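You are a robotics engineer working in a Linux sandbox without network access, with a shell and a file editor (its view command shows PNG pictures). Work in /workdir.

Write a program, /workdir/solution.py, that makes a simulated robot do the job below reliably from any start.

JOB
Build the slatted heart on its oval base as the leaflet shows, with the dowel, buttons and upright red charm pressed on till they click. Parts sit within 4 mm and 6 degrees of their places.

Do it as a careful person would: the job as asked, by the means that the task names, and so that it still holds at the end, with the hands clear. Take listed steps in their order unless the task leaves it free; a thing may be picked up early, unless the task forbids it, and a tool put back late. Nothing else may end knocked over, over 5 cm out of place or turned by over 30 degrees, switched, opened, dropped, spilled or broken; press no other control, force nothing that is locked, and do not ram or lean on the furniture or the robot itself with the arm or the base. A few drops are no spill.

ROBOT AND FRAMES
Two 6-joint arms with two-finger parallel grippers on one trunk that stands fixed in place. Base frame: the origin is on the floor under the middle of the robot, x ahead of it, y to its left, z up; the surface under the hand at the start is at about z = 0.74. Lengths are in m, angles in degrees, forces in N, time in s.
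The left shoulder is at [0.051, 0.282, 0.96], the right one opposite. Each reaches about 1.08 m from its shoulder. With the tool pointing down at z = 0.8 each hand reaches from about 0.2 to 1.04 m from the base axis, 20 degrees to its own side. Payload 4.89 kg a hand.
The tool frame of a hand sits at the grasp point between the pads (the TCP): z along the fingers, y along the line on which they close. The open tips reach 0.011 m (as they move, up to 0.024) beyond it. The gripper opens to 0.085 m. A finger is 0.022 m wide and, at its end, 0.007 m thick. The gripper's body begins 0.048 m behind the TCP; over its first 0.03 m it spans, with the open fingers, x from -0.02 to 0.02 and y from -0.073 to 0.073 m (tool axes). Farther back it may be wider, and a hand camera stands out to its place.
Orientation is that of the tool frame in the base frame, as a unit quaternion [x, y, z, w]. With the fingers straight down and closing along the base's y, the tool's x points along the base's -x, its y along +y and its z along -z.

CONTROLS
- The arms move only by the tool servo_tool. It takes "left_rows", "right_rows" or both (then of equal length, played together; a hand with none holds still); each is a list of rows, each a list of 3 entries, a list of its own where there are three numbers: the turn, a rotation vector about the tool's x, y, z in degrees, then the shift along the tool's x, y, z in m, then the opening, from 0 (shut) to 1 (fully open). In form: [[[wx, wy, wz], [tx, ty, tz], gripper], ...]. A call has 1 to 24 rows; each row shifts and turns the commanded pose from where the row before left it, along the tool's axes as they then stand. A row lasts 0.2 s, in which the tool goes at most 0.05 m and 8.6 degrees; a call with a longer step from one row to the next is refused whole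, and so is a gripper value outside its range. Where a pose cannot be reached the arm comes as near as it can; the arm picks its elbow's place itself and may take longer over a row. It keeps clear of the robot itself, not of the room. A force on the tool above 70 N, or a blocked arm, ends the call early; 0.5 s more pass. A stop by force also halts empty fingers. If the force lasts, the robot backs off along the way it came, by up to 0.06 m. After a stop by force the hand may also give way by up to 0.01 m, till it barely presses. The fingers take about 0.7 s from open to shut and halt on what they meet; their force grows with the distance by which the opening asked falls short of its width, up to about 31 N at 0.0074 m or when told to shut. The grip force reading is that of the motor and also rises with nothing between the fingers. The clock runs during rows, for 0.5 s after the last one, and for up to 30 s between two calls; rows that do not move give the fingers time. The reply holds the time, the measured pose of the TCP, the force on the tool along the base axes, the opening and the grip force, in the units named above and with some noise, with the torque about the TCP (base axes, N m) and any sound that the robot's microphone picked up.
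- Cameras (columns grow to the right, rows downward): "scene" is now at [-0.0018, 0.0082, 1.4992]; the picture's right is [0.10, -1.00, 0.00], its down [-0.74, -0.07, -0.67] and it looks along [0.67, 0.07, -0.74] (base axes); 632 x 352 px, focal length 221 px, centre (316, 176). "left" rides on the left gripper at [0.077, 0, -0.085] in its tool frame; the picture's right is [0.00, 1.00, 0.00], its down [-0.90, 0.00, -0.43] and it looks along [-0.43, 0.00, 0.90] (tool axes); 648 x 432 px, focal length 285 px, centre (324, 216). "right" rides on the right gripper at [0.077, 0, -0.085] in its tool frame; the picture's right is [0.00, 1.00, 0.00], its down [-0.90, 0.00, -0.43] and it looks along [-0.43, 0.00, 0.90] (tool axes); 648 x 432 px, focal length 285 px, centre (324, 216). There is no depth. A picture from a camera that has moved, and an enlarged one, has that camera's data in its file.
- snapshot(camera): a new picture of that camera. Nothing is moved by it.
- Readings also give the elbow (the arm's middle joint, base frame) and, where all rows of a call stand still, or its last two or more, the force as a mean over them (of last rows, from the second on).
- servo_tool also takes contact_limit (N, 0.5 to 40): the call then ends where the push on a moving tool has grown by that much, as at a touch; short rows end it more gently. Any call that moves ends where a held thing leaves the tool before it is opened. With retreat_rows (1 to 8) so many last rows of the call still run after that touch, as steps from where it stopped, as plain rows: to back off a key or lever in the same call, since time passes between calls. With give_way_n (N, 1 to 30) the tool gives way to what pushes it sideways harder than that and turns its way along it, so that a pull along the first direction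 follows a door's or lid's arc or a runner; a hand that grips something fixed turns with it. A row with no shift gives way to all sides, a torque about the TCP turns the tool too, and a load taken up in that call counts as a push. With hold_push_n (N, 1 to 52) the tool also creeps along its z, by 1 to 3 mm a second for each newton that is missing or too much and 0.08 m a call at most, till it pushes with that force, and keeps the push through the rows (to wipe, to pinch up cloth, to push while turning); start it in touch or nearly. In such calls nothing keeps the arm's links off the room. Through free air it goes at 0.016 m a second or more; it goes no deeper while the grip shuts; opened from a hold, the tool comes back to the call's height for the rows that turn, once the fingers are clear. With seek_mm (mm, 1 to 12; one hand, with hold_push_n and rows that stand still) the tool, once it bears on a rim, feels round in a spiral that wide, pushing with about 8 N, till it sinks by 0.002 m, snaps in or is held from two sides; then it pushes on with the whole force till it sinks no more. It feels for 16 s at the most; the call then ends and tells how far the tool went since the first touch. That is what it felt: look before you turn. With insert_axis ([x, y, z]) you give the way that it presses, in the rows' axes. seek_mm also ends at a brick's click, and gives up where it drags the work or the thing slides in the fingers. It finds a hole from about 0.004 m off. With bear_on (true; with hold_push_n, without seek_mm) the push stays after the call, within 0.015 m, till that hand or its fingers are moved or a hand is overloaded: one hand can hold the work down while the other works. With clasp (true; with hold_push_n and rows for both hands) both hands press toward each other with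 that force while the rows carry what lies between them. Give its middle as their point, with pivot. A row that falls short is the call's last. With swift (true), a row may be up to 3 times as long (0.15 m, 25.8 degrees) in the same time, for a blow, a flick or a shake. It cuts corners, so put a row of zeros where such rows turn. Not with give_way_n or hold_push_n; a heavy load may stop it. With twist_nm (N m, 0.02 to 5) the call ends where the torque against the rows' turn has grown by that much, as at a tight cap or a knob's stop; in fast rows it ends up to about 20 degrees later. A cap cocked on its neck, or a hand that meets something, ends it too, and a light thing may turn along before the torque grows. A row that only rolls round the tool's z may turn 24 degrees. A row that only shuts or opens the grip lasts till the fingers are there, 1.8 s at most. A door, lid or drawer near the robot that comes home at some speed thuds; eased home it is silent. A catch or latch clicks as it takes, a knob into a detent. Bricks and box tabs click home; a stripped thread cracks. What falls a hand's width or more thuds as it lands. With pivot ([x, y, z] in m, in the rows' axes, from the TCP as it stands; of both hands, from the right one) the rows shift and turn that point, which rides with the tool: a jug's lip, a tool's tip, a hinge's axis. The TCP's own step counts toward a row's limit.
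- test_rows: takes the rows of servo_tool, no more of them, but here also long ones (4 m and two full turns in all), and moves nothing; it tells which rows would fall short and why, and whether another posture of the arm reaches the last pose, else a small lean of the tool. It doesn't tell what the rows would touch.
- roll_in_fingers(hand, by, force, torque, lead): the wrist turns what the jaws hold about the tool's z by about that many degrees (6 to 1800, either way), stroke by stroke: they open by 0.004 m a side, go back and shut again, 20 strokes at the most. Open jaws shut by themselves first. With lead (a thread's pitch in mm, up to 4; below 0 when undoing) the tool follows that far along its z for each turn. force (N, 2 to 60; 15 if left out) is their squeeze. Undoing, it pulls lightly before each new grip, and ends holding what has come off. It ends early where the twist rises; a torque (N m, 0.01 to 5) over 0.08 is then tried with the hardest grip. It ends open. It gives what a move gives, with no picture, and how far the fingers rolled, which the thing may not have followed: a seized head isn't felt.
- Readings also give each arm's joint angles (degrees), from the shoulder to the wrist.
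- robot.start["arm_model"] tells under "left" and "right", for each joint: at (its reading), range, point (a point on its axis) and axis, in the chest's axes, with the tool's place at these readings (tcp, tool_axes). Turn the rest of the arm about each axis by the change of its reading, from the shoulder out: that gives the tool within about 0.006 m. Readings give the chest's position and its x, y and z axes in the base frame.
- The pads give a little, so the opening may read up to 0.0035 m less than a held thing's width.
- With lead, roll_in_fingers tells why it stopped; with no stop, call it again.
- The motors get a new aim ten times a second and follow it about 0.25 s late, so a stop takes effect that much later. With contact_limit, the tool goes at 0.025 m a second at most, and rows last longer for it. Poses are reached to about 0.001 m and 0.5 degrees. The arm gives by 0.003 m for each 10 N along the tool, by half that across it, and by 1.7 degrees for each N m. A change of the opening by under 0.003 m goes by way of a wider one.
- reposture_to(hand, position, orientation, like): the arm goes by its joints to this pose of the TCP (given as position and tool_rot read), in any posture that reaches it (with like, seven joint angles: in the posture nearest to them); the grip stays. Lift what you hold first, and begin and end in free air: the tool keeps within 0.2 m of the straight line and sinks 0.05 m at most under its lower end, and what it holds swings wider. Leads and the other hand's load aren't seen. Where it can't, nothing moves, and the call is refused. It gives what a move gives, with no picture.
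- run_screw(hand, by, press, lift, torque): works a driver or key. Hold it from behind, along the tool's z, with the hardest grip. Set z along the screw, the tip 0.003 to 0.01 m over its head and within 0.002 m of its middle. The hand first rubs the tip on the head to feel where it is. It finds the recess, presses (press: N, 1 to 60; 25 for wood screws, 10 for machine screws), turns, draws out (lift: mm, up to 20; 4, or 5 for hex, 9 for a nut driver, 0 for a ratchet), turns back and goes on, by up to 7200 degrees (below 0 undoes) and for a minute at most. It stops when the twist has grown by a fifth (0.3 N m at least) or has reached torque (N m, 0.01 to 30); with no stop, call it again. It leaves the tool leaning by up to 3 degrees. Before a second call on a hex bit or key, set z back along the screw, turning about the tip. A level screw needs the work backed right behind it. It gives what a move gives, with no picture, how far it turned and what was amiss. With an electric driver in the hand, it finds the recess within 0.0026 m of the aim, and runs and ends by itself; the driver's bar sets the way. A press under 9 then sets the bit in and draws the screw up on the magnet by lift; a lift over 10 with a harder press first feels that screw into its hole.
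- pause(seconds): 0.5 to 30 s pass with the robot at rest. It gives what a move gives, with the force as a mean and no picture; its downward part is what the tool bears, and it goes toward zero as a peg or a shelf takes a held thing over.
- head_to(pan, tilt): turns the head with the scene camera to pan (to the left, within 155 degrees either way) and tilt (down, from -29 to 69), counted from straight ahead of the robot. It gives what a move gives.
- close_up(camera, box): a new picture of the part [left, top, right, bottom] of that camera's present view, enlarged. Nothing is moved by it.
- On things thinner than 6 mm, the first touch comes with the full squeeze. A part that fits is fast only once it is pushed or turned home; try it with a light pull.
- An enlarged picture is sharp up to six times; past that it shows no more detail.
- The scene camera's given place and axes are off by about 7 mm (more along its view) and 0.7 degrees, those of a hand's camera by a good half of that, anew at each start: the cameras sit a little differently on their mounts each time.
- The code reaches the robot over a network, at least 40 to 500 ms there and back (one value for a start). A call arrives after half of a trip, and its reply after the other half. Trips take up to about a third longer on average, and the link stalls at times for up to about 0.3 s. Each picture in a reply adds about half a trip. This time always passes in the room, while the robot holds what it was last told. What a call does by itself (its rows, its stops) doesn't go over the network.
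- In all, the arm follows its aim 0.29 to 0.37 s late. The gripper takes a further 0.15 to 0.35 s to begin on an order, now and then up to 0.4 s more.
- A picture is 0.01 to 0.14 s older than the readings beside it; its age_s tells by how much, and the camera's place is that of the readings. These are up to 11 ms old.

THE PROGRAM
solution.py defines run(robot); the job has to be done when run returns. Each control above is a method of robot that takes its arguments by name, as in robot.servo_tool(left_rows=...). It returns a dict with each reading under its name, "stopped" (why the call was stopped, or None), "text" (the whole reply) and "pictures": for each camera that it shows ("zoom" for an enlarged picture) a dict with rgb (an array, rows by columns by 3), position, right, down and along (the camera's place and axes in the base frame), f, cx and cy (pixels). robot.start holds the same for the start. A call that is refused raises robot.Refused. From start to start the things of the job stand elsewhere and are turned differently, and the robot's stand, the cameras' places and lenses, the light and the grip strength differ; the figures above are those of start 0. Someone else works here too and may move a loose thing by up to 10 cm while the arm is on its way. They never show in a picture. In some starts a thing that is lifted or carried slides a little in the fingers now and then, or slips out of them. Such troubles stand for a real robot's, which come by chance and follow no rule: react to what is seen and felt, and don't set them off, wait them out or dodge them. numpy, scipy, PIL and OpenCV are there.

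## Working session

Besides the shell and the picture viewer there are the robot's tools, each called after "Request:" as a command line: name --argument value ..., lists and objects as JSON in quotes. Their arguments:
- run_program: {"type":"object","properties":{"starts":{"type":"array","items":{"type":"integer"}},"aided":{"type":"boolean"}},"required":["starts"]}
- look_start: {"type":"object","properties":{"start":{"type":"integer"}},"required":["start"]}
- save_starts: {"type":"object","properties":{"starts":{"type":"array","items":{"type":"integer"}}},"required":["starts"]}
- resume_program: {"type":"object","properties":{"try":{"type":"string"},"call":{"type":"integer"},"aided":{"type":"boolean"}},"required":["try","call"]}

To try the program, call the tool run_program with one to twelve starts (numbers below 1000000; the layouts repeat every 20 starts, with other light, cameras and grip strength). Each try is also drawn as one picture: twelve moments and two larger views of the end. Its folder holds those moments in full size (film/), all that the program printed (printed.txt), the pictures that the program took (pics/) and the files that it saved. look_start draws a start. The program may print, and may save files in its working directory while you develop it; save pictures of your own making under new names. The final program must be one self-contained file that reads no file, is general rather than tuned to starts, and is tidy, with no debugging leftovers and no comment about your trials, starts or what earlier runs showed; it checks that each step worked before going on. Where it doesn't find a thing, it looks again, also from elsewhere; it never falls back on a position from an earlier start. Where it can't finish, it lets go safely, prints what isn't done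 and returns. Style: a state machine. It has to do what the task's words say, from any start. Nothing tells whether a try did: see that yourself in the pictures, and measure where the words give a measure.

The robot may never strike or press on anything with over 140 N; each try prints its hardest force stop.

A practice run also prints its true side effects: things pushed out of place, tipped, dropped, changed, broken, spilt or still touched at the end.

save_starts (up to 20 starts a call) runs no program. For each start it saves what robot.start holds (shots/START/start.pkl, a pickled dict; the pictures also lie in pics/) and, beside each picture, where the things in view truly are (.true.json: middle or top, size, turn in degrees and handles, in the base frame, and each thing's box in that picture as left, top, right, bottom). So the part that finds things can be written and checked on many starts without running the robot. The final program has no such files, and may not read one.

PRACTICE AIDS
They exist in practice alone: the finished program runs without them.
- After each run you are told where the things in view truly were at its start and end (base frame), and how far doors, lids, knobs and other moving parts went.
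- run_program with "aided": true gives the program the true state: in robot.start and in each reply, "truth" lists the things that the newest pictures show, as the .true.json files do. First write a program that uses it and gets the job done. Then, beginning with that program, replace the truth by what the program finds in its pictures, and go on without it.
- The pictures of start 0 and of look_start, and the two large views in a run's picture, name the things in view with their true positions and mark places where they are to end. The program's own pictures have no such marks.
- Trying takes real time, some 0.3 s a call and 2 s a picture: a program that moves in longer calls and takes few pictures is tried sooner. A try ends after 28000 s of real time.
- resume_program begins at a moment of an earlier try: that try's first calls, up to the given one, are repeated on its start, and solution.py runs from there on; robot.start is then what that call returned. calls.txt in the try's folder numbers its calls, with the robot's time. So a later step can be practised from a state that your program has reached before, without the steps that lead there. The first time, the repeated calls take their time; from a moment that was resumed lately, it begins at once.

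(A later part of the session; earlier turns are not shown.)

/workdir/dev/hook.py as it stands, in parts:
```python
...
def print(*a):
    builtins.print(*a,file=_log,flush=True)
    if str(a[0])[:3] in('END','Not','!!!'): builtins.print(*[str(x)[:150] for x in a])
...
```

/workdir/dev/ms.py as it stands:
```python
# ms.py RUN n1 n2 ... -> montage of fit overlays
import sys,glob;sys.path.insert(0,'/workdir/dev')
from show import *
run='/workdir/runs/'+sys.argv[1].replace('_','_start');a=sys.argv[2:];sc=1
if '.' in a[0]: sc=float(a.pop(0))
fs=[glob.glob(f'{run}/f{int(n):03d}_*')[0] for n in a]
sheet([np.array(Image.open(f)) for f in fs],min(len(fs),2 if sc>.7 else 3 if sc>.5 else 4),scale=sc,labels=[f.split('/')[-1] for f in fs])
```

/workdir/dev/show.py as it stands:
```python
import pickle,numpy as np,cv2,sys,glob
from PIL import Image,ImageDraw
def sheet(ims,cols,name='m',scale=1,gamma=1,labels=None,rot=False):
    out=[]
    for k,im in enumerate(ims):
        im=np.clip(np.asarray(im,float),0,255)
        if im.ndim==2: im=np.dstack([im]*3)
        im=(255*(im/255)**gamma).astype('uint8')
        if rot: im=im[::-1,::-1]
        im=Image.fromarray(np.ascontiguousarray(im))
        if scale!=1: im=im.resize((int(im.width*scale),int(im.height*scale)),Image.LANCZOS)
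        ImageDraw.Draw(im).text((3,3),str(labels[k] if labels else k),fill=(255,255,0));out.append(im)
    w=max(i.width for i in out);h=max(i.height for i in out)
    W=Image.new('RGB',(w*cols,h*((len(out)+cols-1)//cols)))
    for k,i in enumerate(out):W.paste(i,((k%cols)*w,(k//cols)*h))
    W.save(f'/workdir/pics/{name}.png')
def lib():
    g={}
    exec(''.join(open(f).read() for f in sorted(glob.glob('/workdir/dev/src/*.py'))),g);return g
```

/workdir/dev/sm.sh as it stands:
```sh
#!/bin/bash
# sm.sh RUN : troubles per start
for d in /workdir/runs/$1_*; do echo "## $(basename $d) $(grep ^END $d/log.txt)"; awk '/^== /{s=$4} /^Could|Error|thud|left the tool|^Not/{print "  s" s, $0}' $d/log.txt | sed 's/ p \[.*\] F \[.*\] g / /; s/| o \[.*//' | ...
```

```bash
cd /workdir; dev/sm.sh 053 14
```

```text
## 053_start60 END step 18 calls 721 t 1283.5
      1   s1 Could not make room and set the stand where both arms can work on it: the button is not where it was.
## 053_start61 END step 18 calls 716 t 1503.0
      1   s12 Could not put the part in its place: the button cannot be mounted as it is held.
## 053_start65 END step 18 calls 698 t 1226.5
      1   s17 Could not pick the next part up: the charm is not where it was.
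## 053_start66 END step 18 calls 736 t 1389.7
## 053_start68 END step 18 calls 680 t 1343.0
      1   s1 Could not pick the next part up: the bead is not where it was.
## 053_start69 END step 18 calls 775 t 1419.7
      1   s4 Could not pick the next part up: the frame is not where it was.
      1   s4    #236 t413.8 r n24 0.0584  STOP row 8 (  the held thing left the tool; the commanded pose is now the 
      1   s4 Could not put the part in its place: the frame is not where it was.
      1   s17 Could not pick the next part up: the charm is not where it was.
## 053_start71 END step 18 calls 679 t 1278.9
## 053_start72 END step 18 calls 732 t 1365.6
## 053_start73 END step 18 calls 665 t 1165.1
      1   s10 Could not pick the next part up: the button is not where it was.
## 053_start74 END step 17 calls 1117 t 2005.2
      1   s7 Could not see that the part sits: the purple slat is not where it was.
      1   s7 Could not decide what comes next: the purple slat is not where it was.
      1   s7 Could not lay a part so that it can be gripped for mounting: the purple slat is not where it was.
      1   s7    #393 t720.9 l n22 0.0853 thud   
      1   s16 Could not decide what comes next: the button is not where it was.
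      1   s17    #801 t1430.3 r n4 0.037 thud   
      1   s17 Could not see that the part sits: the charm is not where it was.
      1   s17 Could not pick the next part up: the charm cannot be gripped like that where it lies.
      1   s17    #907 t1625.6 r n3 0.0367 thud   
      1   s17 Could not see that the part sits: the charm is not where it was.
      1   s17    #955 t1716.7 r n1 0.0372 thud   
      1   s17 Could not see that the part sits: the charm is not where it was.
      1   s17    #1005 t1798.0 r n3 0.0369 thud   
      1   s17 Could not see that the part sits: the charm is not where it was.
## 053_start76 END step 18 calls 782 t 1550.5
      1   s0 Could not pick the next part up: the dowel is not where it was.
      1   s5 Could not put the part in its place: the white slat has slid too deep into the fingers.
## 053_start79 END step 18 calls 681 t 1416.2
      1   s1 Could not pick the next part up: the bead is not where it was.
      1   s5 Could not put the part in its place: the white slat has slid too deep into the fingers.
```

View /workdir/runs/053_start74/film.png

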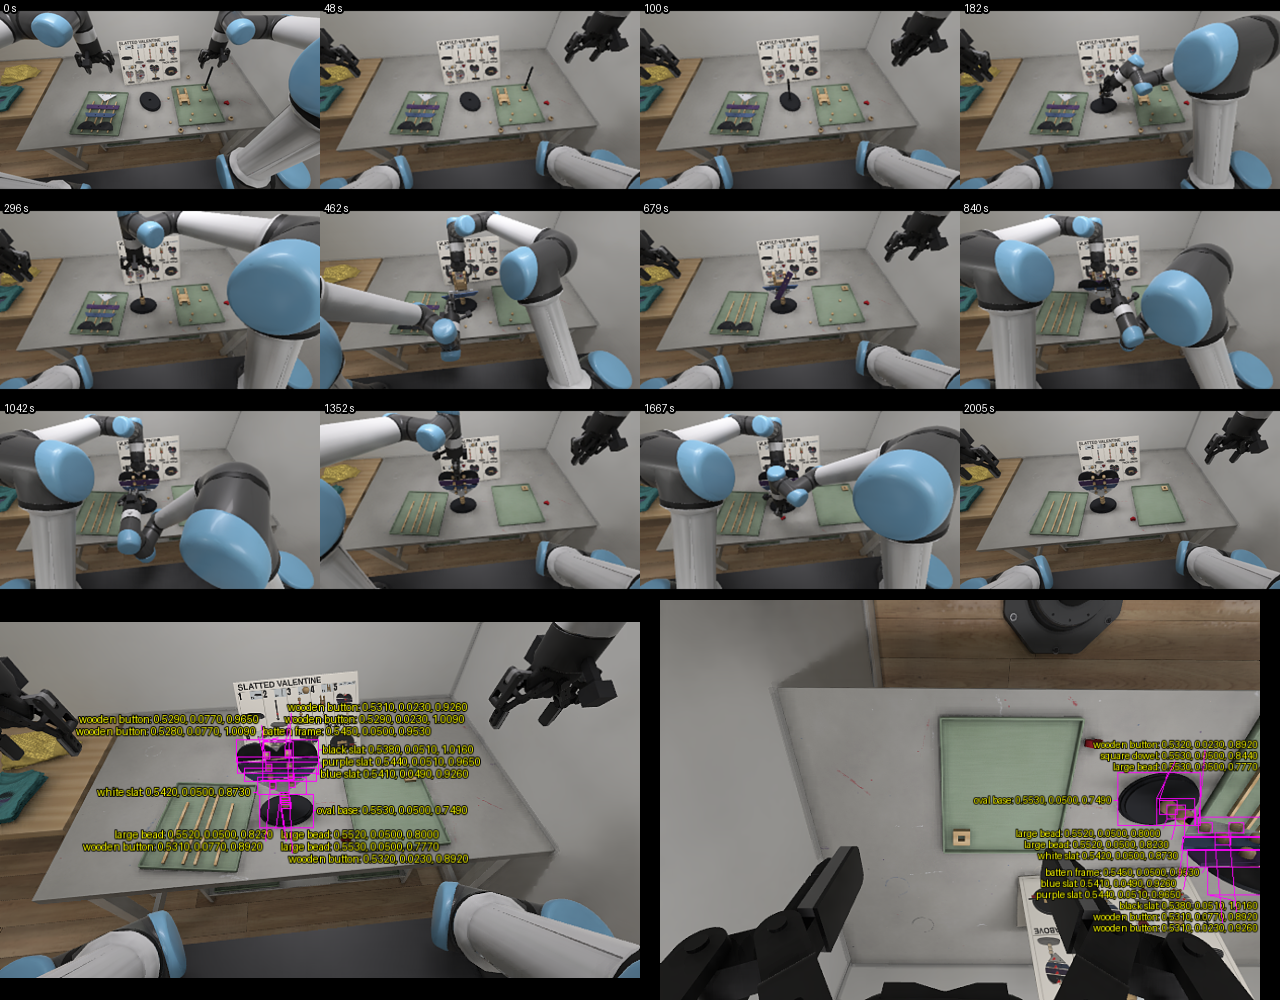

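```bash
cd /workdir; awk '/^== .* step 7 /{p=1} /^== .* step 8 /{p=0} p' runs/053_start74/log.txt | cut -c1-190 | head -170
```

```text
== choose step 7 #289 t493.3 cpu23
== fetch step 7 #289 t493.3 cpu24
  fit42 #294 locate s1.00 d [-0.26  0.25  0.   -0.    0.   -2.24] at [553.7 306.  753. ]
   #299 t515.5 l n12 p [559.7 348.6 771.5] F [-0.1, 0.4, -0.5] g 0.0422    | o [559.3  47.5 956.4]
   gap 20.7 -> 0.0309
== mount step 7 #302 t519.3 cpu24
  fit43 #307 measure_hold s0.95 d [-0.09  0.02 -0.01  0.02  0.35  0.03] at [482.7  88.4 966.4]
  fit44 #308 measure_host s0.81 d [ 0.11 -0.03  0.04 -0.02  0.15 -0.01] at [555.4  47.2 953.3]
  fit45 #309 measure_host s0.83 d [ 0.03  0.17 -0.    0.   -0.    0.  ] at [555.4  47.1 953.5]
   #315 t545.2 l n14 p [508.5  91.1 966.6] F [0.7, -1.2, -0.4] g 0.0309  STOP row 14   | o [560.1  47.6 956.4]
   #316 t563.4 l n3 p [520.2  90.9 969.5] F [-8.0, -0.2, -1.9] g 0.0309    | o [563.2  47.1 957.7]
   gap 0.0 -> 0.0
== push step 7 #320 t568.7 cpu26
   gap 0.0 -> 0.0
   #327 t579.2 l n10 p [505.   46.5 965.7] F [-1.3, -0.1, -0.2] g 0.0    | o [560.9  47.4 956.3]
== check step 7 #330 t584.5 cpu26
  fit46 #331 misfit s0.37 d [-0.14 -9.18  0.23  0.03  0.04 -0.12] at [537.2  47.2 956.9]
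misfit None
  fit47 #332 measure_host s0.64 d [-0.27 -0.72 -2.57 -1.18 -0.85 -0.17] at [558.   47.4 952.7]
  fit48 #333 measure_host s0.59 d [-0.02  0.61  0.    0.    0.    0.  ] at [558.   47.4 953.3]
  fit49 #334 misfit s0.29 d [ 0.31 -9.39 -0.26  0.02 -0.02  0.84] at [540.3  47.3 956.9]
misfit None
Could not see that the part sits: the purple slat is not where it was.
== recover step 7 #334 t584.5 cpu27
== choose step 7 #360 t644.2 cpu34
Could not decide what comes next: the purple slat is not where it was.
== recover step 7 #360 t644.2 cpu34
== choose step 7 #381 t689.5 cpu36
== shift step 7 #381 t689.5 cpu37
  fit50 #385 locate s0.07 d [ 5.7  12.27  0.   -0.    0.    2.16] at [500.8 -84.  740. ]
  fit51 #389 examine s0.10 d [ 0.28 -0.56 -0.31 -3.93 -0.78  0.15] at [504.2 -88.4 740.6]
Could not lay a part so that it can be gripped for mounting: the purple slat is not where it was.
== recover step 7 #389 t705.5 cpu39
   #393 t720.9 l n22 p [ 538.   -35.  1009.2] F [-0.3, -0.6, 1.1] g 0.0853 thud   | o [ 381.7 -400.4 1190.4]
== choose step 7 #394 t720.9 cpu40
== fetch step 7 #394 t720.9 cpu41
  fit52 #396 locate s0.96 d [ 0.48  0.34 -0.   -0.    0.   -0.22] at [548.  48. 740.]
   #403 t738.1 l n10 p [558.3  47.9 954.9] F [-0.8, -0.3, 0.2] g 0.0825    | o [ 382.1 -400.4 1190.2]
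   gap 58.0 -> 0.0681
  fit53 #409 locate s0.48 d [ 5.83 -1.    0.   -0.   -0.    1.25] at [ 502.1 -121.4  740. ]
  fit54 #413 examine s0.89 d [ 1.53 -1.27  9.3   1.33  6.09  1.2 ] at [ 503.1 -118.7  753.5]
   #420 t763.3 r n12 p [ 503.3 -116.9  773.4] F [-0.3, 0.2, 0.4] g 0.0415    | o [558.3  47.8 955.1]
   gap 20.7 -> 0.0314
== mount step 7 #423 t767.5 cpu42
  fit55 #427 measure_hold s0.72 d [-0.21  0.25  0.    0.04 -0.08  0.06] at [480.6  46.5 964.8]
  fit56 #427 measure_hold s0.88 d [-0.69 -0.06  2.58  0.11  0.57  0.14] at [482.3  44.5 964.5]
  fit57 #428 measure_host s0.81 d [-1.01 -0.78  1.53  0.31  0.47 -0.39] at [555.6  49.  953.2]
  fit58 #429 measure_host s0.71 d [ 0.11  0.39 -0.   -0.   -0.    0.  ] at [555.6  48.9 953.6]
   #432 t785.5 r n16 p [510.2  51.7 965.8] F [-0.2, -0.3, 0.5] g 0.0314    | o [558.4  47.9 955.1]
   #433 t786.6 r n2 p [512.  52. 966.] F [-1.7, -1.8, -2.1] g 0.0314    | o [558.6  48.1 955.2]
   gap 0.0 -> 0.0
== push step 7 #437 t792.0 cpu43
   gap 0.0 -> 0.0
   #441 t798.3 r n8 p [504.7  49.6 965.3] F [0.2, 1.0, 0.4] g 0.0    | o [558.3  47.8 955.1]
== check step 7 #447 t808.9 cpu43
  fit59 #448 misfit s0.89 d [-0.16 -1.17 -0.73  0.04 -0.34  0.34] at [538.3  48.9 964.9]
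misfit [1.2 0.5]
```

```bash
cd /workdir; python3 dev/ms.py 053_74 1 43 44 45 46 47 49; 
```

```text
(no output)
```

View /workdir/pics/m.png

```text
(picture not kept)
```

```bash
cd /workdir; cat dev/src/35_parts.py; cat dev/src/40_arm.py
```

```text
# ------------------------------------------------------------------ the parts
# A part's z axis points away from the face that it lies on; y is its "up" in the heart.

@dataclass(eq=False)
class Grip:
    """The tool's pose in a part's frame, the width between the pads there, and a penalty."""
    pose: np.ndarray
    width: float
    cost: float = 0.0


def grip(tip, side, tilt, width, cost=0.0, offset=0.0):
    """A grip with the shut fingertips at a point, the pads slid sideways by the offset."""
    return Grip(downward(tip, side, tilt) @ shift(offset, 0, -fingertip(width)), width, cost)


def low_grips(y, width, sides, leans, above=1.3, x=0.0, cost=0.0):
    """Grips whose fingertips end this far above the face that the part lies on;
    each lean is a tilt with an offset."""
    return [grip((x, y, above + (10 - offset * np.sign(tilt)) * np.sin(np.radians(abs(tilt)))), side, tilt, width,
                 cost + abs(tilt) / 5 + abs(offset) / 2, offset)
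            for side in sides for tilt, offset in leans]


def tilted(*tilts):
    return [(tilt, 0) for tilt in tilts]


def turning_grips(y, width):
    """Slanted grips with which a small part is laid over from one rest to the next."""
    return [grip((0, y, 4.8), 90 * way, tilt * way, width) for tilt in (45, 135) for way in (1, -1)]


def tipped(angle, height, middle):
    """A way to rest: turned about x, with a point of the part's axis at this height."""
    return shift(0, 0, height) @ turn(X, -angle) @ shift(0, 0, -middle)


@dataclass(eq=False)
class Kind:
    """How a kind of thing looks, what room it takes, how it can be held and how it can rest
    on a level face. The first rest is the proper one."""
    name: str
    colour: str
    layers: list
    bulk: list
    grips: list = ()
    period: float = 360.0
    count: int = 1
    rests: tuple = (np.eye(4),)
    turning_grips: list = ()

    @property
    def round(self):
        return self.period < 45

    def headings(self, rest, step):
        """The headings, this far apart, in which it looks different in a rest."""
        if abs(self.rests[rest][2, 2]) < 0.9:
            return np.arange(0, 360, step)
        return np.arange(0, self.period, self.period if self.round else step)

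    @property
    def spins(self):
        """The turns about z that leave it looking the same."""
        return [turn(Z, angle) for angle in np.arange(0, 360, self.period)]


@dataclass(eq=False)
class Thing:
    kind: Kind
    pose: np.ndarray
    quality: float = 1.0
    handled: int = 0

    @property
    def middle(self):
        return apply(self.pose, place(self.kind.bulk[0].pose))

    @property
    def rest(self):
        """The number of the rest that it is nearest to."""
        return int(np.argmin([abs(rest[2, 2] - self.pose[2, 2]) for rest in self.kind.rests]))

    def boxes(self):
        return [piece.moved(self.pose) for piece in self.kind.bulk]

    def layers(self, counts=True):
        return [layer.moved(self.pose, counts) for layer in self.kind.layers]


def rims(*rings):
    return Layer([Wire(np.vstack([sides_of(ring) for ring in rings]))])


def square(half, z):
    return at_height(rectangle((-half, half), (-half, half)), z)


def oval(inset, z):
    return at_height(circle(1, count=64) * (87.7 - inset, 63.5 - inset), z)


def lump(*rings):
    return Lump(np.vstack(rings))


def peg(x, y, bottom, top):
    return turned([(2.95, bottom), (2.95, top - 1.4), (1.7, top)], x, y, count=16)


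def slat(name, right_half, pieces, held, extras=()):
    """A slat, its origin between the holes. Held lists the places (x, lowest y, highest y)
    where the pads can span it; between the rails they can reach past its back."""
    holes = rims(*(at_height(circle(3.6, x, count=20), SLAT) for x in (-PEG_X, PEG_X)))
    grips = []
    for x, *span in held:
        across = np.mean(span), np.ptp(span), (0, 180)
        grips += low_grips(*across, [(0, offset) for offset in ((0,) if x else (0, -2, 2, -4, 4))], -DEEP_GRIP, x, abs(x) / 12)
        grips += low_grips(*across, tilted(-12, 12), -DEEP_GRIP, x, 2 + abs(x) / 12)
        grips += [] if x else low_grips(*across, SHALLOW_LEANS, 0.8, cost=SHALLOW_COST)
    return Kind(f"{name} slat", name, [Layer([Prism(mirrored(right_half), 0, SLAT)]), holes, *extras],
                [box((-half, half), span, (0, SLAT)) for half, span in pieces], grips)


SLAT, FRAME_DEPTH, PEG_LENGTH, PEG_X, CHARM_X = 6.0, 18.0, 14.0, 27.0, 70.0
DEEP_GRIP, SHALLOW_COST = 4.0, 25.0
SMALL_PART_LEANS = ((0, 0), (0, 4), (0, -4), (0, 6), (0, -6), (12, 0), (-12, 0), (12, 4), (-12, -4), (22, 4), (-22, -4), (-28, -6))
SHALLOW_LEANS = ((0, 0), (8, 4), (-8, -4), (18, 6), (-18, -6))
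PEG_ROWS = (-60.4, -26.5, 12.5, 56.4)
DOWEL_LENGTH, BEAD_HEIGHT = 199.0, 23.0

BASE = Kind("oval base", "black",
            [Layer([lump(oval(0, 0), oval(0, 6.9), oval(2.6, 9.5)), lump(oval(6.4, 8), oval(6.4, 16.3), oval(9.2, 19))]),
             rims(square(7.25, 18.5))],
            [box((-x, x), (-y, y), (0, 19), 3) for x, y in ((88, 24), (80, 41), (66, 55), (42, 64))], period=180)
ROD = Layer([lump(square(4.85, 20), square(4.85, 150)),
             lump(square(4.85, 150), square(4.85, 197.7), square(3.5, DOWEL_LENGTH)),
             lump(square(10.75, 14.5), square(10.75, 18.3), square(8.9, 20.2))])
DOWEL = Kind("dowel", "black", [Layer([lump(square(5.7, 0), square(6.85, 2), square(6.85, 14.5)), *ROD.shapes])],
             [box((-5, 5), (-5, 5), (20, DOWEL_LENGTH)), box((-11, 11), (-11, 11), (0, 20))],
             [grip((0, 0, 75), 0, tilt, 10, cost, -3) for tilt, cost in ((-45, 0), (-55, 2), (-39, 2), (-68, 6))],
             period=90, rests=(tipped(92, 8, 100),))
STAND = Kind("base with its dowel", "black", [BASE.layers[0], ROD.moved(shift(0, 0, 5))],
             BASE.bulk + [piece.moved(shift(0, 0, 5)) for piece in DOWEL.bulk],
             [grip((0, 0, 172), side, tilt, 10, abs(tilt) / 15) for side in (0, 90) for tilt in (0, -20, -40)], period=180)
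BEAD = Kind("bead", "wood",
            [Layer([turned([(np.sqrt(15 ** 2 - z ** 2), 11.5 + z) for z in np.linspace(-11.5, 11.5, 9)])]),
             rims(at_height(circle(7.5), BEAD_HEIGHT))],
            [box((-14.5, 14.5), (-14.5, 14.5), (0, BEAD_HEIGHT), 10)],
            [Grip(downward((0, 0, 11.5), 0, tilt) @ shift(4 * np.sign(tilt), 0, -17.5), 29, cost)
             for tilt, cost in ((56, 0), (-40, 1), (-48, 2), (64, 3))],
            period=15, count=3, rests=(np.eye(4), tipped(60, 15, 11.5), tipped(90, 15, 11.5)))
FRAME = Kind("frame", "wood",
             [Layer([Prism(mirrored([(0, -45.3), (20.1, -45.3), (20.1, -70.3), (33.9, -70.3),
                                     (33.9, 70.3), (20.1, 70.3), (20.1, 14.6), (0, 14.6)]), 0, FRAME_DEPTH)]),
              Layer([peg(x, y, FRAME_DEPTH, FRAME_DEPTH + PEG_LENGTH) for x in (-PEG_X, PEG_X) for y in PEG_ROWS])],
             [box((-34, 34), (-70.5, 70.5), (0, FRAME_DEPTH))]
             + [box((x - 3, x + 3), (-63.5, 59.5), (FRAME_DEPTH, FRAME_DEPTH + PEG_LENGTH)) for x in (-PEG_X, PEG_X)],
             low_grips(-10, 68, (-90,), tilted(0, 12, 24, -12), 3) + low_grips(-10, 68, (90,), tilted(0, -12), 3))
BLACK = slat("black", [(102.6, -19.3), *circle(50.2, 52, -17, 10, 128, 13), (12.6, 15), (6, 7.6), (0, -1)],
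             [(103, (-19.5, 10)), (88, (10, 33))], [(0, -19.3, 13.5), (-52, -19.3, 33.2), (52, -19.3, 33.2)])
PURPLE = slat("purple", [(99.3, -15.3), (103, 0), (103.8, 15.4)], [(104, (-15.5, 15.5))],
              [(x, -15.3, 15.4) for x in (0, -44, 44)], [Layer([peg(CHARM_X, 0, SLAT, PEG_LENGTH)])])
BLUE = slat("blue", [(75.6, -13.7), (87.1, 0), (96.1, 14)], [(96, (-14, 14))], [(x, -13.7, 14) for x in (0, -44, 44)])
WHITE = slat("white", [(0, -49.1), (67.3, 11.5)], [(67, (-9, 11.5)), (44, (-29, -9)), (22, (-49, -29))], [(0, -49.1, 11.5)])
BUTTON = Kind("button", "wood",
              [Layer([turned([(7.97, 0), (7.97, 8.7), (7.45, 10.3), (6.83, 11.4), (5.5, 12.3), (3, 12.9)])])],
              [box((-8, 8), (-8, 8), (0, 13), 5)],
              low_grips(0, 16, (0,), SMALL_PART_LEANS, 2), period=15, count=8,
              rests=(np.eye(4), tipped(90, 8, 6.5), tipped(180, 6.5, 6.5)), turning_grips=turning_grips(-0.8, 16))
CHARM = Kind("charm", "red",
             [Layer([Prism(mirrored([(0, -14.7), (1.2, -14.3), *circle(8.5, 8.4, 6.5, -42, 150, 14), (0, 9)]), 0, 13)])],
             [box((-17, 17), (-2, 15), (0, 13), 5), box((-9, 9), (-15, 0), (0, 13), 5)],
             low_grips(0.2, 29.7, (0, 180), SMALL_PART_LEANS, 3) + low_grips(6.5, 34, (-90, 90), SMALL_PART_LEANS, 3, cost=8),
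             rests=(np.eye(4), tipped(90, 15, 6.5), tipped(180, 6.5, 6.5)), turning_grips=turning_grips(6.2, 34))
HOLDER = Kind("dowel holder", "wood", [Layer([lump(square(19.8, 0), square(19.8, 12.3))])],
              [box((-20, 20), (-20, 20), (0, 12.5))], period=90)
WALL_SPANS = ([(span, (-160, 160), (0, 17)) for span in ((-140, -134), (134, 140))]
              + [((-140, 140), span, (0, 17)) for span in ((-160, -154), (154, 160))])
TRAY = Kind("tray", "green", [Layer([lump(*(at_height(rectangle((inset - 140, 140 - inset), (inset - 160, 160 - inset)), z)
                                        for inset, z in ((0.2, 1), (0.2, 14), (1, 16), (3, 17))))])],
            [box((-140, 140), (-160, 160), (0, 5))] + [box(*spans) for spans in WALL_SPANS], period=180, count=2)
TRAY_WALLS = [Layer([block(np.array(x) * 0.997, np.array(y) * 0.997, (10, 16))]) for x, y, _ in WALL_SPANS]
RAIL_SPANS = [((x - 4, x + 4), (-145, 145 if abs(x) < 50 else 80), (5, 13)) for x in (-75, -17, 17, 75)]
RAILS = Kind("rails", "wood", [Layer([block(*spans) for spans in RAIL_SPANS])], [box(*spans) for spans in RAIL_SPANS])
LEAFLET = Kind("leaflet", "white", [Layer([Lump([(x, y, z) for x in (-210, 210) for y, z in ((-95, 0), (58, 265))])])],
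               [Box(shift(0, -18, 132) @ turn(X, -30), (214, 6, 156)), box((-214, 214), (-95, 100), (0, 8)),
                box((-214, 214), (0, 100), (0, 160))])
SLATS = (WHITE, BLUE, PURPLE, BLACK)
SMALL_PARTS = (CHARM, BEAD, BUTTON)
PARTS = (BASE, FRAME, *SLATS, *SMALL_PARTS)
PEG_ENDS = Layer([peg(x, 0, SLAT, PEG_LENGTH) for x in (-PEG_X, PEG_X)])


@dataclass(eq=False)
class Seat:
    """Where a part belongs on its host. It comes in against its own axis and is engaged
    for the last stretch of the travel; the force is the push that it takes to get there."""
    kind: Kind
    host: Kind
    pose: np.ndarray
    axis: np.ndarray
    travel: float
    force: float = 0.0
    clicks: bool = False

    @property
    def in_front(self):
        return self.host in (FRAME, PURPLE)

    @property
    def contacts(self):
        """The points of the part that meet the host first."""
        if self.kind in SLATS:
            return [(-PEG_X, 0, 0), (PEG_X, 0, 0)]
        return [(0, -45, 9) if self.kind is FRAME else (0, 0, 0)]

    def out(self, host_pose, distance):
        """The part's pose at this distance before its seat."""
        return host_pose @ self.pose @ shift(distance * self.axis)


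FRAME_SEAT = Seat(FRAME, STAND, shift(0, 9, 214) @ turn(X, 90), Y, 35)
LEAFLET_ORDER = [
    Seat(DOWEL, BASE, shift(0, 0, 5), Z, 14, 9, clicks=True),
    *(Seat(BEAD, STAND, shift(0, 0, 25.6 + k * BEAD_HEIGHT), Z, 178.4 - k * BEAD_HEIGHT) for k in range(3)),
    FRAME_SEAT,
    *(Seat(kind, FRAME, shift(0, y, FRAME_DEPTH), Z, PEG_LENGTH, 2.5) for kind, y in zip(SLATS, PEG_ROWS)),
    *(Seat(BUTTON, FRAME, shift(x, y, FRAME_DEPTH + SLAT), Z, 8, 6, clicks=True)
      for y in PEG_ROWS[::-1] for x in (-PEG_X, PEG_X)),
    Seat(CHARM, PURPLE, shift(CHARM_X, 0, SLAT), Z, 8, 6, clicks=True)]
STEADYING_GRIPS = [Grip(shift(0, y, FRAME_DEPTH - 2 - 10 * np.cos(np.radians(lean))) @ turn(X, 90 - lean)
                        @ turn(Z, side) @ shift(0, 0, -fingertip(68)), 68, cost)
                   for y, lean, cost in ((-12, 35, 0), (-12, 45, 1), (0, 25, 3), (33, 16, 8)) for side in (90, -90)]


def finished_heart(stand):
    """All parts in their places on a stand with this pose."""
    things = [Thing(STAND, stand)]
    for seat in LEAFLET_ORDER[1:]:
        host = next(thing for thing in things if thing.kind is seat.host)
        things.append(Thing(seat.kind, host.pose @ seat.pose))
    return things


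# ----------------------------------------------------------- moving an arm

FELL_SHORT = "the arm fell short of its aim"


class Arm:
    """One arm with its gripper and camera. It remembers the pose that it was last told."""

    def __init__(self, link, hand):
        self.link, self.hand = link, hand
        self.aim = self.pose
        self.opening = min(self.gap, FULL_GAP)
        self.mount = NOMINAL_MOUNT
        self.held, self.hold, self.width, self.held_gap = None, None, None, None

    def reading(self, name):
        return self.link.last[f"{self.hand}_{name}"]

    @property
    def pose(self):
        pose = shift(1000 * np.array(self.reading("position")))
        pose[:3, :3] = Rotation.from_quat(self.reading("tool_rot")).as_matrix()
        return pose

    @property
    def joints(self):
        return np.delete(self.reading("joint angles"), 2)

    @property
    def gap(self):
        return 1000 * self.reading("finger_gap")

    @property
    def force(self):
        return np.array(self.link.last.get(f"{self.hand}_mean force") or self.reading("wrist_force"))

    def balls(self):
        return arm_balls(self.hand, self.joints, self.gap)

    def follow(self, poses, still=0, **options):
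        """Plays the poses as rows; returns why the robot stopped early, or None."""
        poses = list(poses)
        poses += [poses[-1] if poses else self.aim] * still
        for first in range(0, len(poses), 24):
            rows = []
            for pose in poses[first:first + 24]:
                step = difference(self.aim, pose)
                rows.append([step[3:].round(5).tolist(), (step[:3] / 1000).round(7).tolist(),
                             float(self.opening / FULL_GAP)])
                self.aim = pose
            reply = self.link.call("servo_tool", **{f"{self.hand}_rows": rows}, **options)
            astray = difference(self.aim, self.pose)
            fell_short = length(astray[:3]) > 15 or length(astray[3:]) > 6
            if fell_short or "hold_push_n" in options:
                self.aim = self.pose
            if reply["stopped"] or fell_short:
                return reply["stopped"] or FELL_SHORT
        return None

    def slide(self, goal, step=45.0, still=0, **options):
        return self.follow(straight(self.aim, goal, step), still, **options)

    def lift(self, rise, step=30.0):
        return self.slide(shift(0, 0, rise) @ self.aim, step)

    def set_gap(self, gap):
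        """Opens no wider than the forearm leaves room for: else the arm would swing to another posture."""
        while gap > self.gap + 9 and room_to_itself(*forward(self.hand, self.joints), hand_balls(gap))[0] < -3:
            gap -= 4
        self.opening = float(np.clip(gap, 0, FULL_GAP))
        self.follow([], still=1)

    def settle(self, goal, within=0.4, free=None):
        """Corrects the pose by the readings; the direction named free does not count."""
        for _ in range(4):
            miss = place(goal) - place(self.pose)
            if free is not None:
                miss -= free * (miss @ free)
            if length(miss) < within and length(difference(self.pose, goal)[3:]) < 0.5:
                break
            self.aim = self.pose
            self.slide(goal, still=1)
        self.aim = self.pose

    def feel(self, goal, limit, step):
        """Creeps toward the goal till something pushes back; returns how far it fell short."""
        ahead = unit(place(goal) - place(self.aim))
        self.slide(goal, step, contact_limit=limit)
        return (place(goal) - place(self.pose)) @ ahead

    def seek(self, outward):
        """Bears on what is ahead and feels round for the way in."""
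        self.follow([], still=3, hold_push_n=8, seek_mm=3, insert_axis=(-outward @ self.aim[:3, :3]).tolist())

    def press(self, outward, force):
        """Pushes on in small steps till something clicks or holds with this force."""
        clicks = self.link.clicks
        for _ in range(12):
            self.slide(shift(-1.3 * outward) @ self.aim, 1, still=3)
            if self.link.clicks > clicks or self.force @ outward > force:
                break

    def take(self, kind, hold, grip):
        """Notes what the fingers have shut on; they centre it and square it up."""
        nearest = min((hold @ spin for spin in kind.spins),
                      key=lambda pose: length(difference(pose, inverse(grip.pose))[3:]))
        slip = difference(np.eye(4), nearest @ grip.pose) * (1, 0, 1, 0, 1, 0)
        self.held, self.hold = kind, nudge(slip) @ inverse(grip.pose)
        self.width, self.held_gap = grip.width, self.gap

    def travel(self, path):
        """Goes through the postures; returns why the robot stopped early, or None."""
        path = [path[0], *(posture for a, b in zip(path, path[1:]) for posture in legs(a, b)[1:])]
        rows = []
        for start, end in zip(path, path[1:]):
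            if start[4] * end[4] < 0:
                stopped, rows = self.follow(rows, still=1) or self.swing_wrist(end), []
                if stopped:
                    return stopped
                continue
            joints = between([start, end], 0.5)
            poses, last = forward(self.hand, joints)[0], 0
            for k in range(1, len(joints)):
                step = difference(poses[last], poses[k])
                far = length(step[:3]) > 36 or length(step[3:]) > 6.5 or np.abs(joints[k] - joints[last]).max() > 9
                if far or k == len(joints) - 1:
                    rows += straight(rows[-1] if rows else self.aim, poses[k], 48, 8.4)
                    last = k
        return self.follow(rows, still=1)

    def swing_wrist(self, joints):
        """Takes the wrist through its straight position, which rows cannot do."""
        pose = forward(self.hand, joints)[0][0]
        reply = self.link.call(
            "reposture_to", hand=self.hand, position=(place(pose) / 1000).tolist(),
            orientation=Rotation.from_matrix(pose[:3, :3]).as_quat().tolist(),
            like=np.insert(joints, 2, 0).tolist())
        self.aim = self.pose if reply["stopped"] else pose
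        return reply["stopped"]

    def view(self, points=None, border=0.0):
        """A picture from the hand's camera, enlarged to the points if there are any."""
        if points is None:
            picture = self.link.picture("snapshot", self.hand, camera=self.hand)
        else:
            window = window_around(self.pose @ self.mount, self.link.lens[self.hand], points, border)
            picture = self.link.picture("close_up", "zoom", camera=self.hand, box=window)
        axes = np.array([picture["right"], picture["down"], picture["along"]]).T
        tool = self.pose
        tool[:3, :3] = Rotation.from_matrix(axes).as_matrix() @ NOMINAL_MOUNT[:3, :3].T
        return View(picture, tool, self.mount, self.gap)

    def calibrate(self):
        """Finds how the camera sits on the hand from the look of its own fingers."""
        sights = []
        for gap in (17, 50, FULL_GAP):
            self.set_gap(gap)
            self.follow([], still=1)
            view = self.view(apply(self.pose, [(11, -50, -25), (11, 50, -25), (11, 0, 26), (10, 0, -54)]), 9)
            view.camera = NOMINAL_MOUNT
            sights.append((view, gripper_edges(view.gap), None))
        best = max((fit(sights, shift(depth * NOMINAL_MOUNT[:3, 2]), (5, 5, 5, 0.4, 0.4, 0.4), search=8)
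                    for depth in (-7, -2, 2, 7)), key=lambda found: found.support)
        if best.support > 0.75:
            self.mount = inverse(best.pose) @ NOMINAL_MOUNT
        return best.support > 0.75


class Link:
    """The connection to the robot: its newest readings and the clicks that it has heard."""

    def __init__(self, robot):
        self.robot, self.last, self.clicks = robot, robot.start, 0
        self.lens = {hand: robot.start["pictures"][hand] for hand in HANDS}
        self.arms = {hand: Arm(self, hand) for hand in HANDS}

    def call(self, control, **arguments):
        try:
            self.last = getattr(self.robot, control)(**arguments)
        except self.robot.Refused as refusal:
            raise Trouble(f"{control} was refused: {refusal}") from refusal
        self.clicks += "snap" in str(self.last.get("heard", ""))
        if self.last["stopped"]:
            for arm in self.arms.values():
                arm.aim = arm.pose
        return self.last

    def picture(self, control, name, **arguments):
        return getattr(self.robot, control)(**arguments)["pictures"][name]
```

```bash
cd /workdir; cat > dev/sl.py <<'E'
import re,sys,glob
for run in sys.argv[1:]:
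  for d in sorted(glob.glob(f'/workdir/runs/{run}_*')):
    L=open(d+'/log.txt').read().split('\n== ')
    for i,b in enumerate(L):
        m=re.match(r'mount step (\d+)',b)
        if not m: continue
        st=int(m[1])
        if not 5<=st<=8: continue
        host=re.findall(r'measure_host s\S+ d \[.*?\] at \[(.*?)\]',b)
        rows=re.findall(r'#\d+ t\S+ (\w) n(\d+) p \[(.*?)\] F \[(.*?)\] g \S+ (.*?)\| o \[(.*?)\]',b)
        if not host or not rows: print(d[-11:],st,'--');continue
        h=[float(x) for x in host[-1].split()]
        out=[]
        for r in rows:
            p=[float(x) for x in r[2].split()];F=[float(x) for x in r[3].split(',')]
            out.append(f"n{r[1]}:{p[0]-h[0]:.1f} F{F[0]:.0f},{F[1]:.0f},{F[2]:.0f}{'S' if 'STOP' in r[4] else ''}")
        p=[float(x) for x in rows[0][2].split()]
        mis=re.findall(r'misfit (\[.*?\]|None)',''.join(L[i+1:i+3]))
        print(d[-11:].replace('_start','_'),st,rows[0][0],f'dy{p[1]-h[1]:.0f}',' '.join(out),mis[:1])
E
python3 dev/sl.py 053 043
```

```text
053_60 5 l dy-2 n15:-38.4 F-0,-1,0 ['[1.5 0.4]']
053_60 6 l dy45 n15:-43.7 F-0,-1,0 ['[0.4 0.3]']
053_60 7 l dy44 n15:-44.9 F1,-0,-0 ['[1.3 0.5]']
053_60 8 l dy49 n15:-47.3 F0,-0,0S n3:-26.1 F-7,-5,-8 ['[0.4 0.2]']
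053_61 5 l dy0 n15:-39.5 F-1,-1,-0 ['[1.5 0.4]']
053_61 6 l dy43 n15:-46.0 F-1,0,-0 n2:-44.1 F-1,-1,0 ['[0.5 0.3]']
053_61 7 l dy44 n15:-48.8 F1,-2,-1S n3:-35.9 F-8,1,0 ['[0.4 0.2]']
053_61 8 l dy-52 n17:-38.9 F1,0,0 ['[0.2 0.2]']
053_65 5 l dy5 n16:-40.5 F-1,1,-2 ['[1.3 0.3]']
053_65 6 l dy0 n16:-50.5 F0,-0,-0 n3:-46.5 F0,1,0 ['[0.5 0.2]']
053_65 7 l dy2 n16:-49.9 F-0,-0,0 n2:-47.8 F-0,-2,-0 ['[0.8 0.2]']
053_65 8 l dy56 n16:-41.7 F0,0,1 ['[0.4 0.1]']
053_66 5 l dy0 n16:-42.8 F-1,0,-2 n1:-41.4 F-1,1,-2 ['[1.1 0.2]']
053_66 6 l dy49 n16:-42.9 F-0,-0,-2 ['[0.5 0.3]']
053_66 7 l dy45 n15:-43.0 F0,0,-0 ['[1.3 0.1]']
053_66 8 l dy51 n14:-41.3 F0,1,-1 n1:-39.5 F0,2,1 ['[0.5 0.2]']
053_68 5 l dy-2 n16:-39.6 F0,0,1 ['[1.  0.2]']
053_68 6 l dy0 n16:-49.3 F0,0,0 n2:-47.4 F1,0,0 ['[0.9 0.2]']
053_68 7 l dy0 n15:-49.6 F-0,-0,-0 n1:-48.9 F-1,3,-1 ['[0.9 0.2]']
053_68 8 l dy53 n15:-41.1 F0,-1,1 n1:-40.3 F0,0,-1 ['[0.6 0.2]']
053_69 5 l dy-1 n14:-38.2 F-0,-0,-0 ['[0.9 0.1]']
053_69 6 l dy44 n14:-43.3 F-0,0,0 ['[0.1 0.3]']
053_69 7 l dy46 n16:-43.7 F0,1,-1 ['[1.1 0.2]']
053_69 8 l dy54 n15:-40.2 F0,-1,-2 n1:-39.3 F-0,-0,-2 ['[0.7 0.1]']
053_71 5 l dy-0 n15:-43.7 F-1,0,-1 ['[0.9 0.1]']
053_71 6 l dy45 n16:-42.2 F-1,3,0 ['[0.4 0.3]']
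053_71 7 l dy44 n15:-42.2 F0,-1,1 ['[1.3 0.2]']
053_71 8 l dy53 n15:-40.6 F-1,0,-4 ['[1.  0.1]']
053_72 5 l dy4 n17:-40.3 F-1,-0,0 ['[0.8 0.4]']
053_72 6 l dy46 n15:-45.4 F-2,-2,0 n2:-43.2 F-1,-1,0 ['[0.8 0.2]']
053_72 7 l dy45 n15:-43.2 F-0,0,-1 ['[1.1 0.2]']
053_72 8 l dy57 n15:-43.9 F0,0,0 n1:-42.9 F-0,-1,-1 ['[0.6 0.2]']
053_73 5 l dy0 n15:-38.4 F-0,-1,-1 ['[1.4 0.1]']
053_73 6 l dy1 n16:-49.5 F-0,-1,0 n2:-47.3 F0,0,-0 ['[0.5 0.2]']
053_73 7 l dy44 n15:-43.9 F-0,-0,0 ['[1.3 0.1]']
053_73 8 l dy-52 n15:-42.3 F-1,1,1 n1:-40.5 F-1,-1,1 ['[0.4 0.1]']
053_74 5 l dy6 n16:-41.1 F-0,-1,-3 ['[1.1 0.1]']
053_74 6 l dy44 n15:-45.1 F-0,-0,0 ['[0.6 0.1]']
053_74 7 l dy44 n14:-46.9 F1,-1,-0S n3:-35.2 F-8,-0,-2 ['None']
053_74 7 r dy3 n16:-45.4 F-0,-0,0 n2:-43.6 F-2,-2,-2 ['[1.2 0.5]']
053_74 8 r dy-56 n15:-43.7 F0,-1,3 ['[0.5 0.2]']
053_start76 5 --
053_76 5 l dy0 n15:-45.4 F0,0,-0 n2:-43.4 F0,-0,0 ['[1. 0.]']
053_76 6 l dy45 n15:-44.8 F-1,1,2 n2:-43.0 F-1,-1,2 ['[0.4 0.2]']
053_76 7 l dy44 n15:-43.6 F0,0,-0 ['[1.  0.2]']
053_76 8 l dy51 n15:-40.4 F1,0,-1 ['[1.4 0.2]']
053_start79 5 --
053_79 5 l dy-0 n16:-45.3 F-0,0,-1 n2:-43.0 F-1,0,0 ['[1.3 0.3]']
053_79 6 l dy46 n15:-42.7 F-0,-1,0 ['[0.4 0.2]']
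053_79 7 l dy50 n15:-42.3 F-0,1,0 ['[0.9 0.3]']
053_79 8 l dy58 n15:-42.5 F-1,-0,-2 n2:-41.2 F0,0,-1 ['[0.4 0.5]']
/043_1 5 l dy-1 n15:-43.2 F0,-1,-1S ['None']
/043_1 5 l dy-1 n15:-45.1 F-1,-2,-0 n3:-41.7 F-0,0,-0 ['[1.  0.1]']
/043_start1 6 --
/043_1 6 l dy43 n16:-45.6 F-0,-0,-0 ['[0.6 0.3]']
/043_1 7 l dy44 n14:-46.5 F-0,0,-1 ['[1.  0.5]']
/043_1 8 l dy-52 n14:-43.1 F1,1,0 ['[0.3 0.2]']
043_10 5 l dy-1 n13:-42.1 F0,-0,-0 ['[1.1 0.1]']
043_10 6 l dy46 n13:-45.4 F0,0,-0 ['[0.9 0.1]']
043_10 7 l dy45 n14:-45.2 F-1,2,-1 ['[1.4 0.1]']
043_10 8 l dy-51 n16:-43.8 F-1,-2,-0 ['[0.8 0.5]']
043_13 5 l dy-2 n15:-41.3 F0,0,0 ['None']
043_14 5 l dy-3 n8:-41.1 F-2,2,0 ['None']
043_14 6 l dy43 n13:-45.6 F1,0,-0 ['[0.8 0.3]']
043_14 7 l dy44 n14:-45.5 F1,-1,-0 ['[0.7 0.1]']
043_14 8 l dy51 n16:-41.5 F-1,0,-1 ['[1.5 0.2]']
043_15 5 l dy-5 n15:-44.1 F-2,2,-2 n2:-42.6 F-2,2,-3 ['[1.  0.1]']
043_15 6 l dy1 n16:-48.8 F0,-1,1 n1:-47.2 F-2,-1,-2 ['[1.  0.2]']
043_15 7 l dy45 n14:-44.5 F-1,0,-1 ['[0.8 0.2]']
043_15 8 l dy-52 n13:-41.2 F-0,-0,-1 ['[0.5 0.1]']
043_17 5 l dy5 n16:-43.0 F-0,-1,1 ['[1.7 0.4]']
043_17 6 l dy47 n15:-45.1 F-1,-2,0 ['[0.3 0.2]']
043_17 7 l dy50 n13:-47.4 F-0,-3,-2 n1:-45.8 F-2,-3,0 ['[1.5 0.4]']
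043_17 8 l dy-52 n13:-43.6 F0,1,-1 ['[0.6 0.2]']
043_18 5 l dy5 n13:-45.4 F-1,1,-1S n3:-29.8 F-1,0,0S ['[4.1 1.2]']
043_start18 6 --
043_19 5 l dy-3 n12:-43.4 F0,0,0 ['None']
/043_2 5 l dy0 n15:-42.5 F-0,-0,-2 n1:-41.7 F1,0,-0 ['[0.9 0.2]']
/043_2 6 l dy46 n13:-45.6 F1,0,0 ['[0.9 0.2]']
/043_2 7 l dy43 n15:-45.2 F-0,-1,-0 ['[1.2 0.5]']
/043_2 8 l dy-57 n13:-42.8 F0,1,-0 ['[0.5 0.2]']
/043_3 5 l dy-4 n14:-41.3 F0,-1,0 ['[1.  0.1]']
/043_3 6 l dy44 n12:-45.4 F0,1,0 ['[0.8 0.1]']
/043_3 7 l dy1 n15:-51.6 F0,-0,-0 n3:-46.5 F-1,1,-1 ['[1.3 0.2]']
/043_3 8 l dy-53 n15:-42.8 F-1,-0,-0 ['[1.  0.2]']
/043_4 5 l dy-4 n15:-43.6 F0,0,-0 n2:-42.3 F-1,0,-2 ['[0.5 0.3]']
/043_4 6 l dy44 n13:-44.2 F0,-1,-1 ['[1.3 0.1]']
/043_4 7 l dy42 n14:-49.8 F-1,1,-0S n3:-35.7 F-1,-0,1S ['[1.6 0.8]']
/043_4 8 l dy49 n14:-43.4 F0,0,-3 ['[1.  0.3]']
/043_7 5 l dy-6 n13:-40.3 F-0,0,1 ['[0.6 0.2]']
/043_7 6 l dy-44 n16:-44.8 F-0,0,0 ['[0.4 0.2]']
/043_7 7 l dy44 n11:-46.1 F0,0,-1 ['[1.  0.3]']
/043_7 8 l dy50 n15:-42.5 F1,0,-0 ['[0.5 0.1]']
```

```bash
cd /workdir; cat > dev/fin.sh <<'E'
#!/bin/bash
# fin.sh RUN : clicks, pushes and the last measures per start
for d in /workdir/runs/$1_*; do echo "$(basename $d) snaps $(grep -c ' snap ' $d/log.txt) pushes $(grep -c '^== push' $d/log.txt) thuds $(grep -c ' thud ' $d/log.txt) short $(grep -c SHORT $d/log.txt) | charm $(grep ^misfit $d/log.txt | tail -1) | $(grep ^twist $d/log.txt | cut -c1-10| tr '\n' ' ') | $(grep -E '^The heart|^Not done' $d/log.txt) | $(grep -i 'hardest' $d/*.txt | tail -1 | cut -c1-100)"; done
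E
chmod +x dev/fin.sh; dev/fin.sh 053; ls runs/053_start61 | grep -v -E '^(f|v)[0-9]'; ls runs/053_start61/film
```

```text
053_start60 snaps 10 pushes 4 thuds 0 short 0 | charm misfit [0.3 0.3] | twist 0.95  | The heart is built. | 
053_start61 snaps 10 pushes 4 thuds 0 short 0 | charm misfit [0.2 0.9] | twist 0.30  | The heart is built. | 
053_start65 snaps 10 pushes 4 thuds 0 short 0 | charm misfit [0.4 0.2] | twist 0.49  | The heart is built. | 
053_start66 snaps 10 pushes 5 thuds 0 short 0 | charm misfit [0.3 0.5] | twist 1.35  | The heart is built. | 
053_start68 snaps 10 pushes 4 thuds 0 short 0 | charm misfit [0.7 0.2] | twist 1.08  | The heart is built. | 
053_start69 snaps 10 pushes 4 thuds 0 short 0 | charm misfit [0.7 0.6] | twist 0.36  | The heart is built. | 
053_start71 snaps 10 pushes 4 thuds 0 short 0 | charm misfit [0.5 0.4] | twist 0.29  | The heart is built. | 
053_start72 snaps 10 pushes 4 thuds 0 short 0 | charm misfit [0.2 0.1] | twist 0.52  | The heart is built. | 
053_start73 snaps 10 pushes 4 thuds 0 short 0 | charm misfit [0.3 0.5] | twist 0.17  | The heart is built. | 
053_start74 snaps 9 pushes 5 thuds 5 short 0 | charm misfit None |  | Not done: charm. | 
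053_start76 snaps 10 pushes 4 thuds 0 short 0 | charm misfit [0.7 0.5] | twist 0.41  | The heart is built. | 
053_start79 snaps 10 pushes 4 thuds 0 short 0 | charm misfit [0.2 0.1] | twist 1.00  | The heart is built. | 
calls.txt
film
film.png
log.txt
pics
printed.txt
solution.py
states.pkl
00_0s.png
01_38s.png
02_97s.png
03_156s.png
04_251s.png
05_345s.png
06_537s.png
07_733s.png
08_904s.png
09_1062s.png
10_1314s.png
11_1503s.png
```

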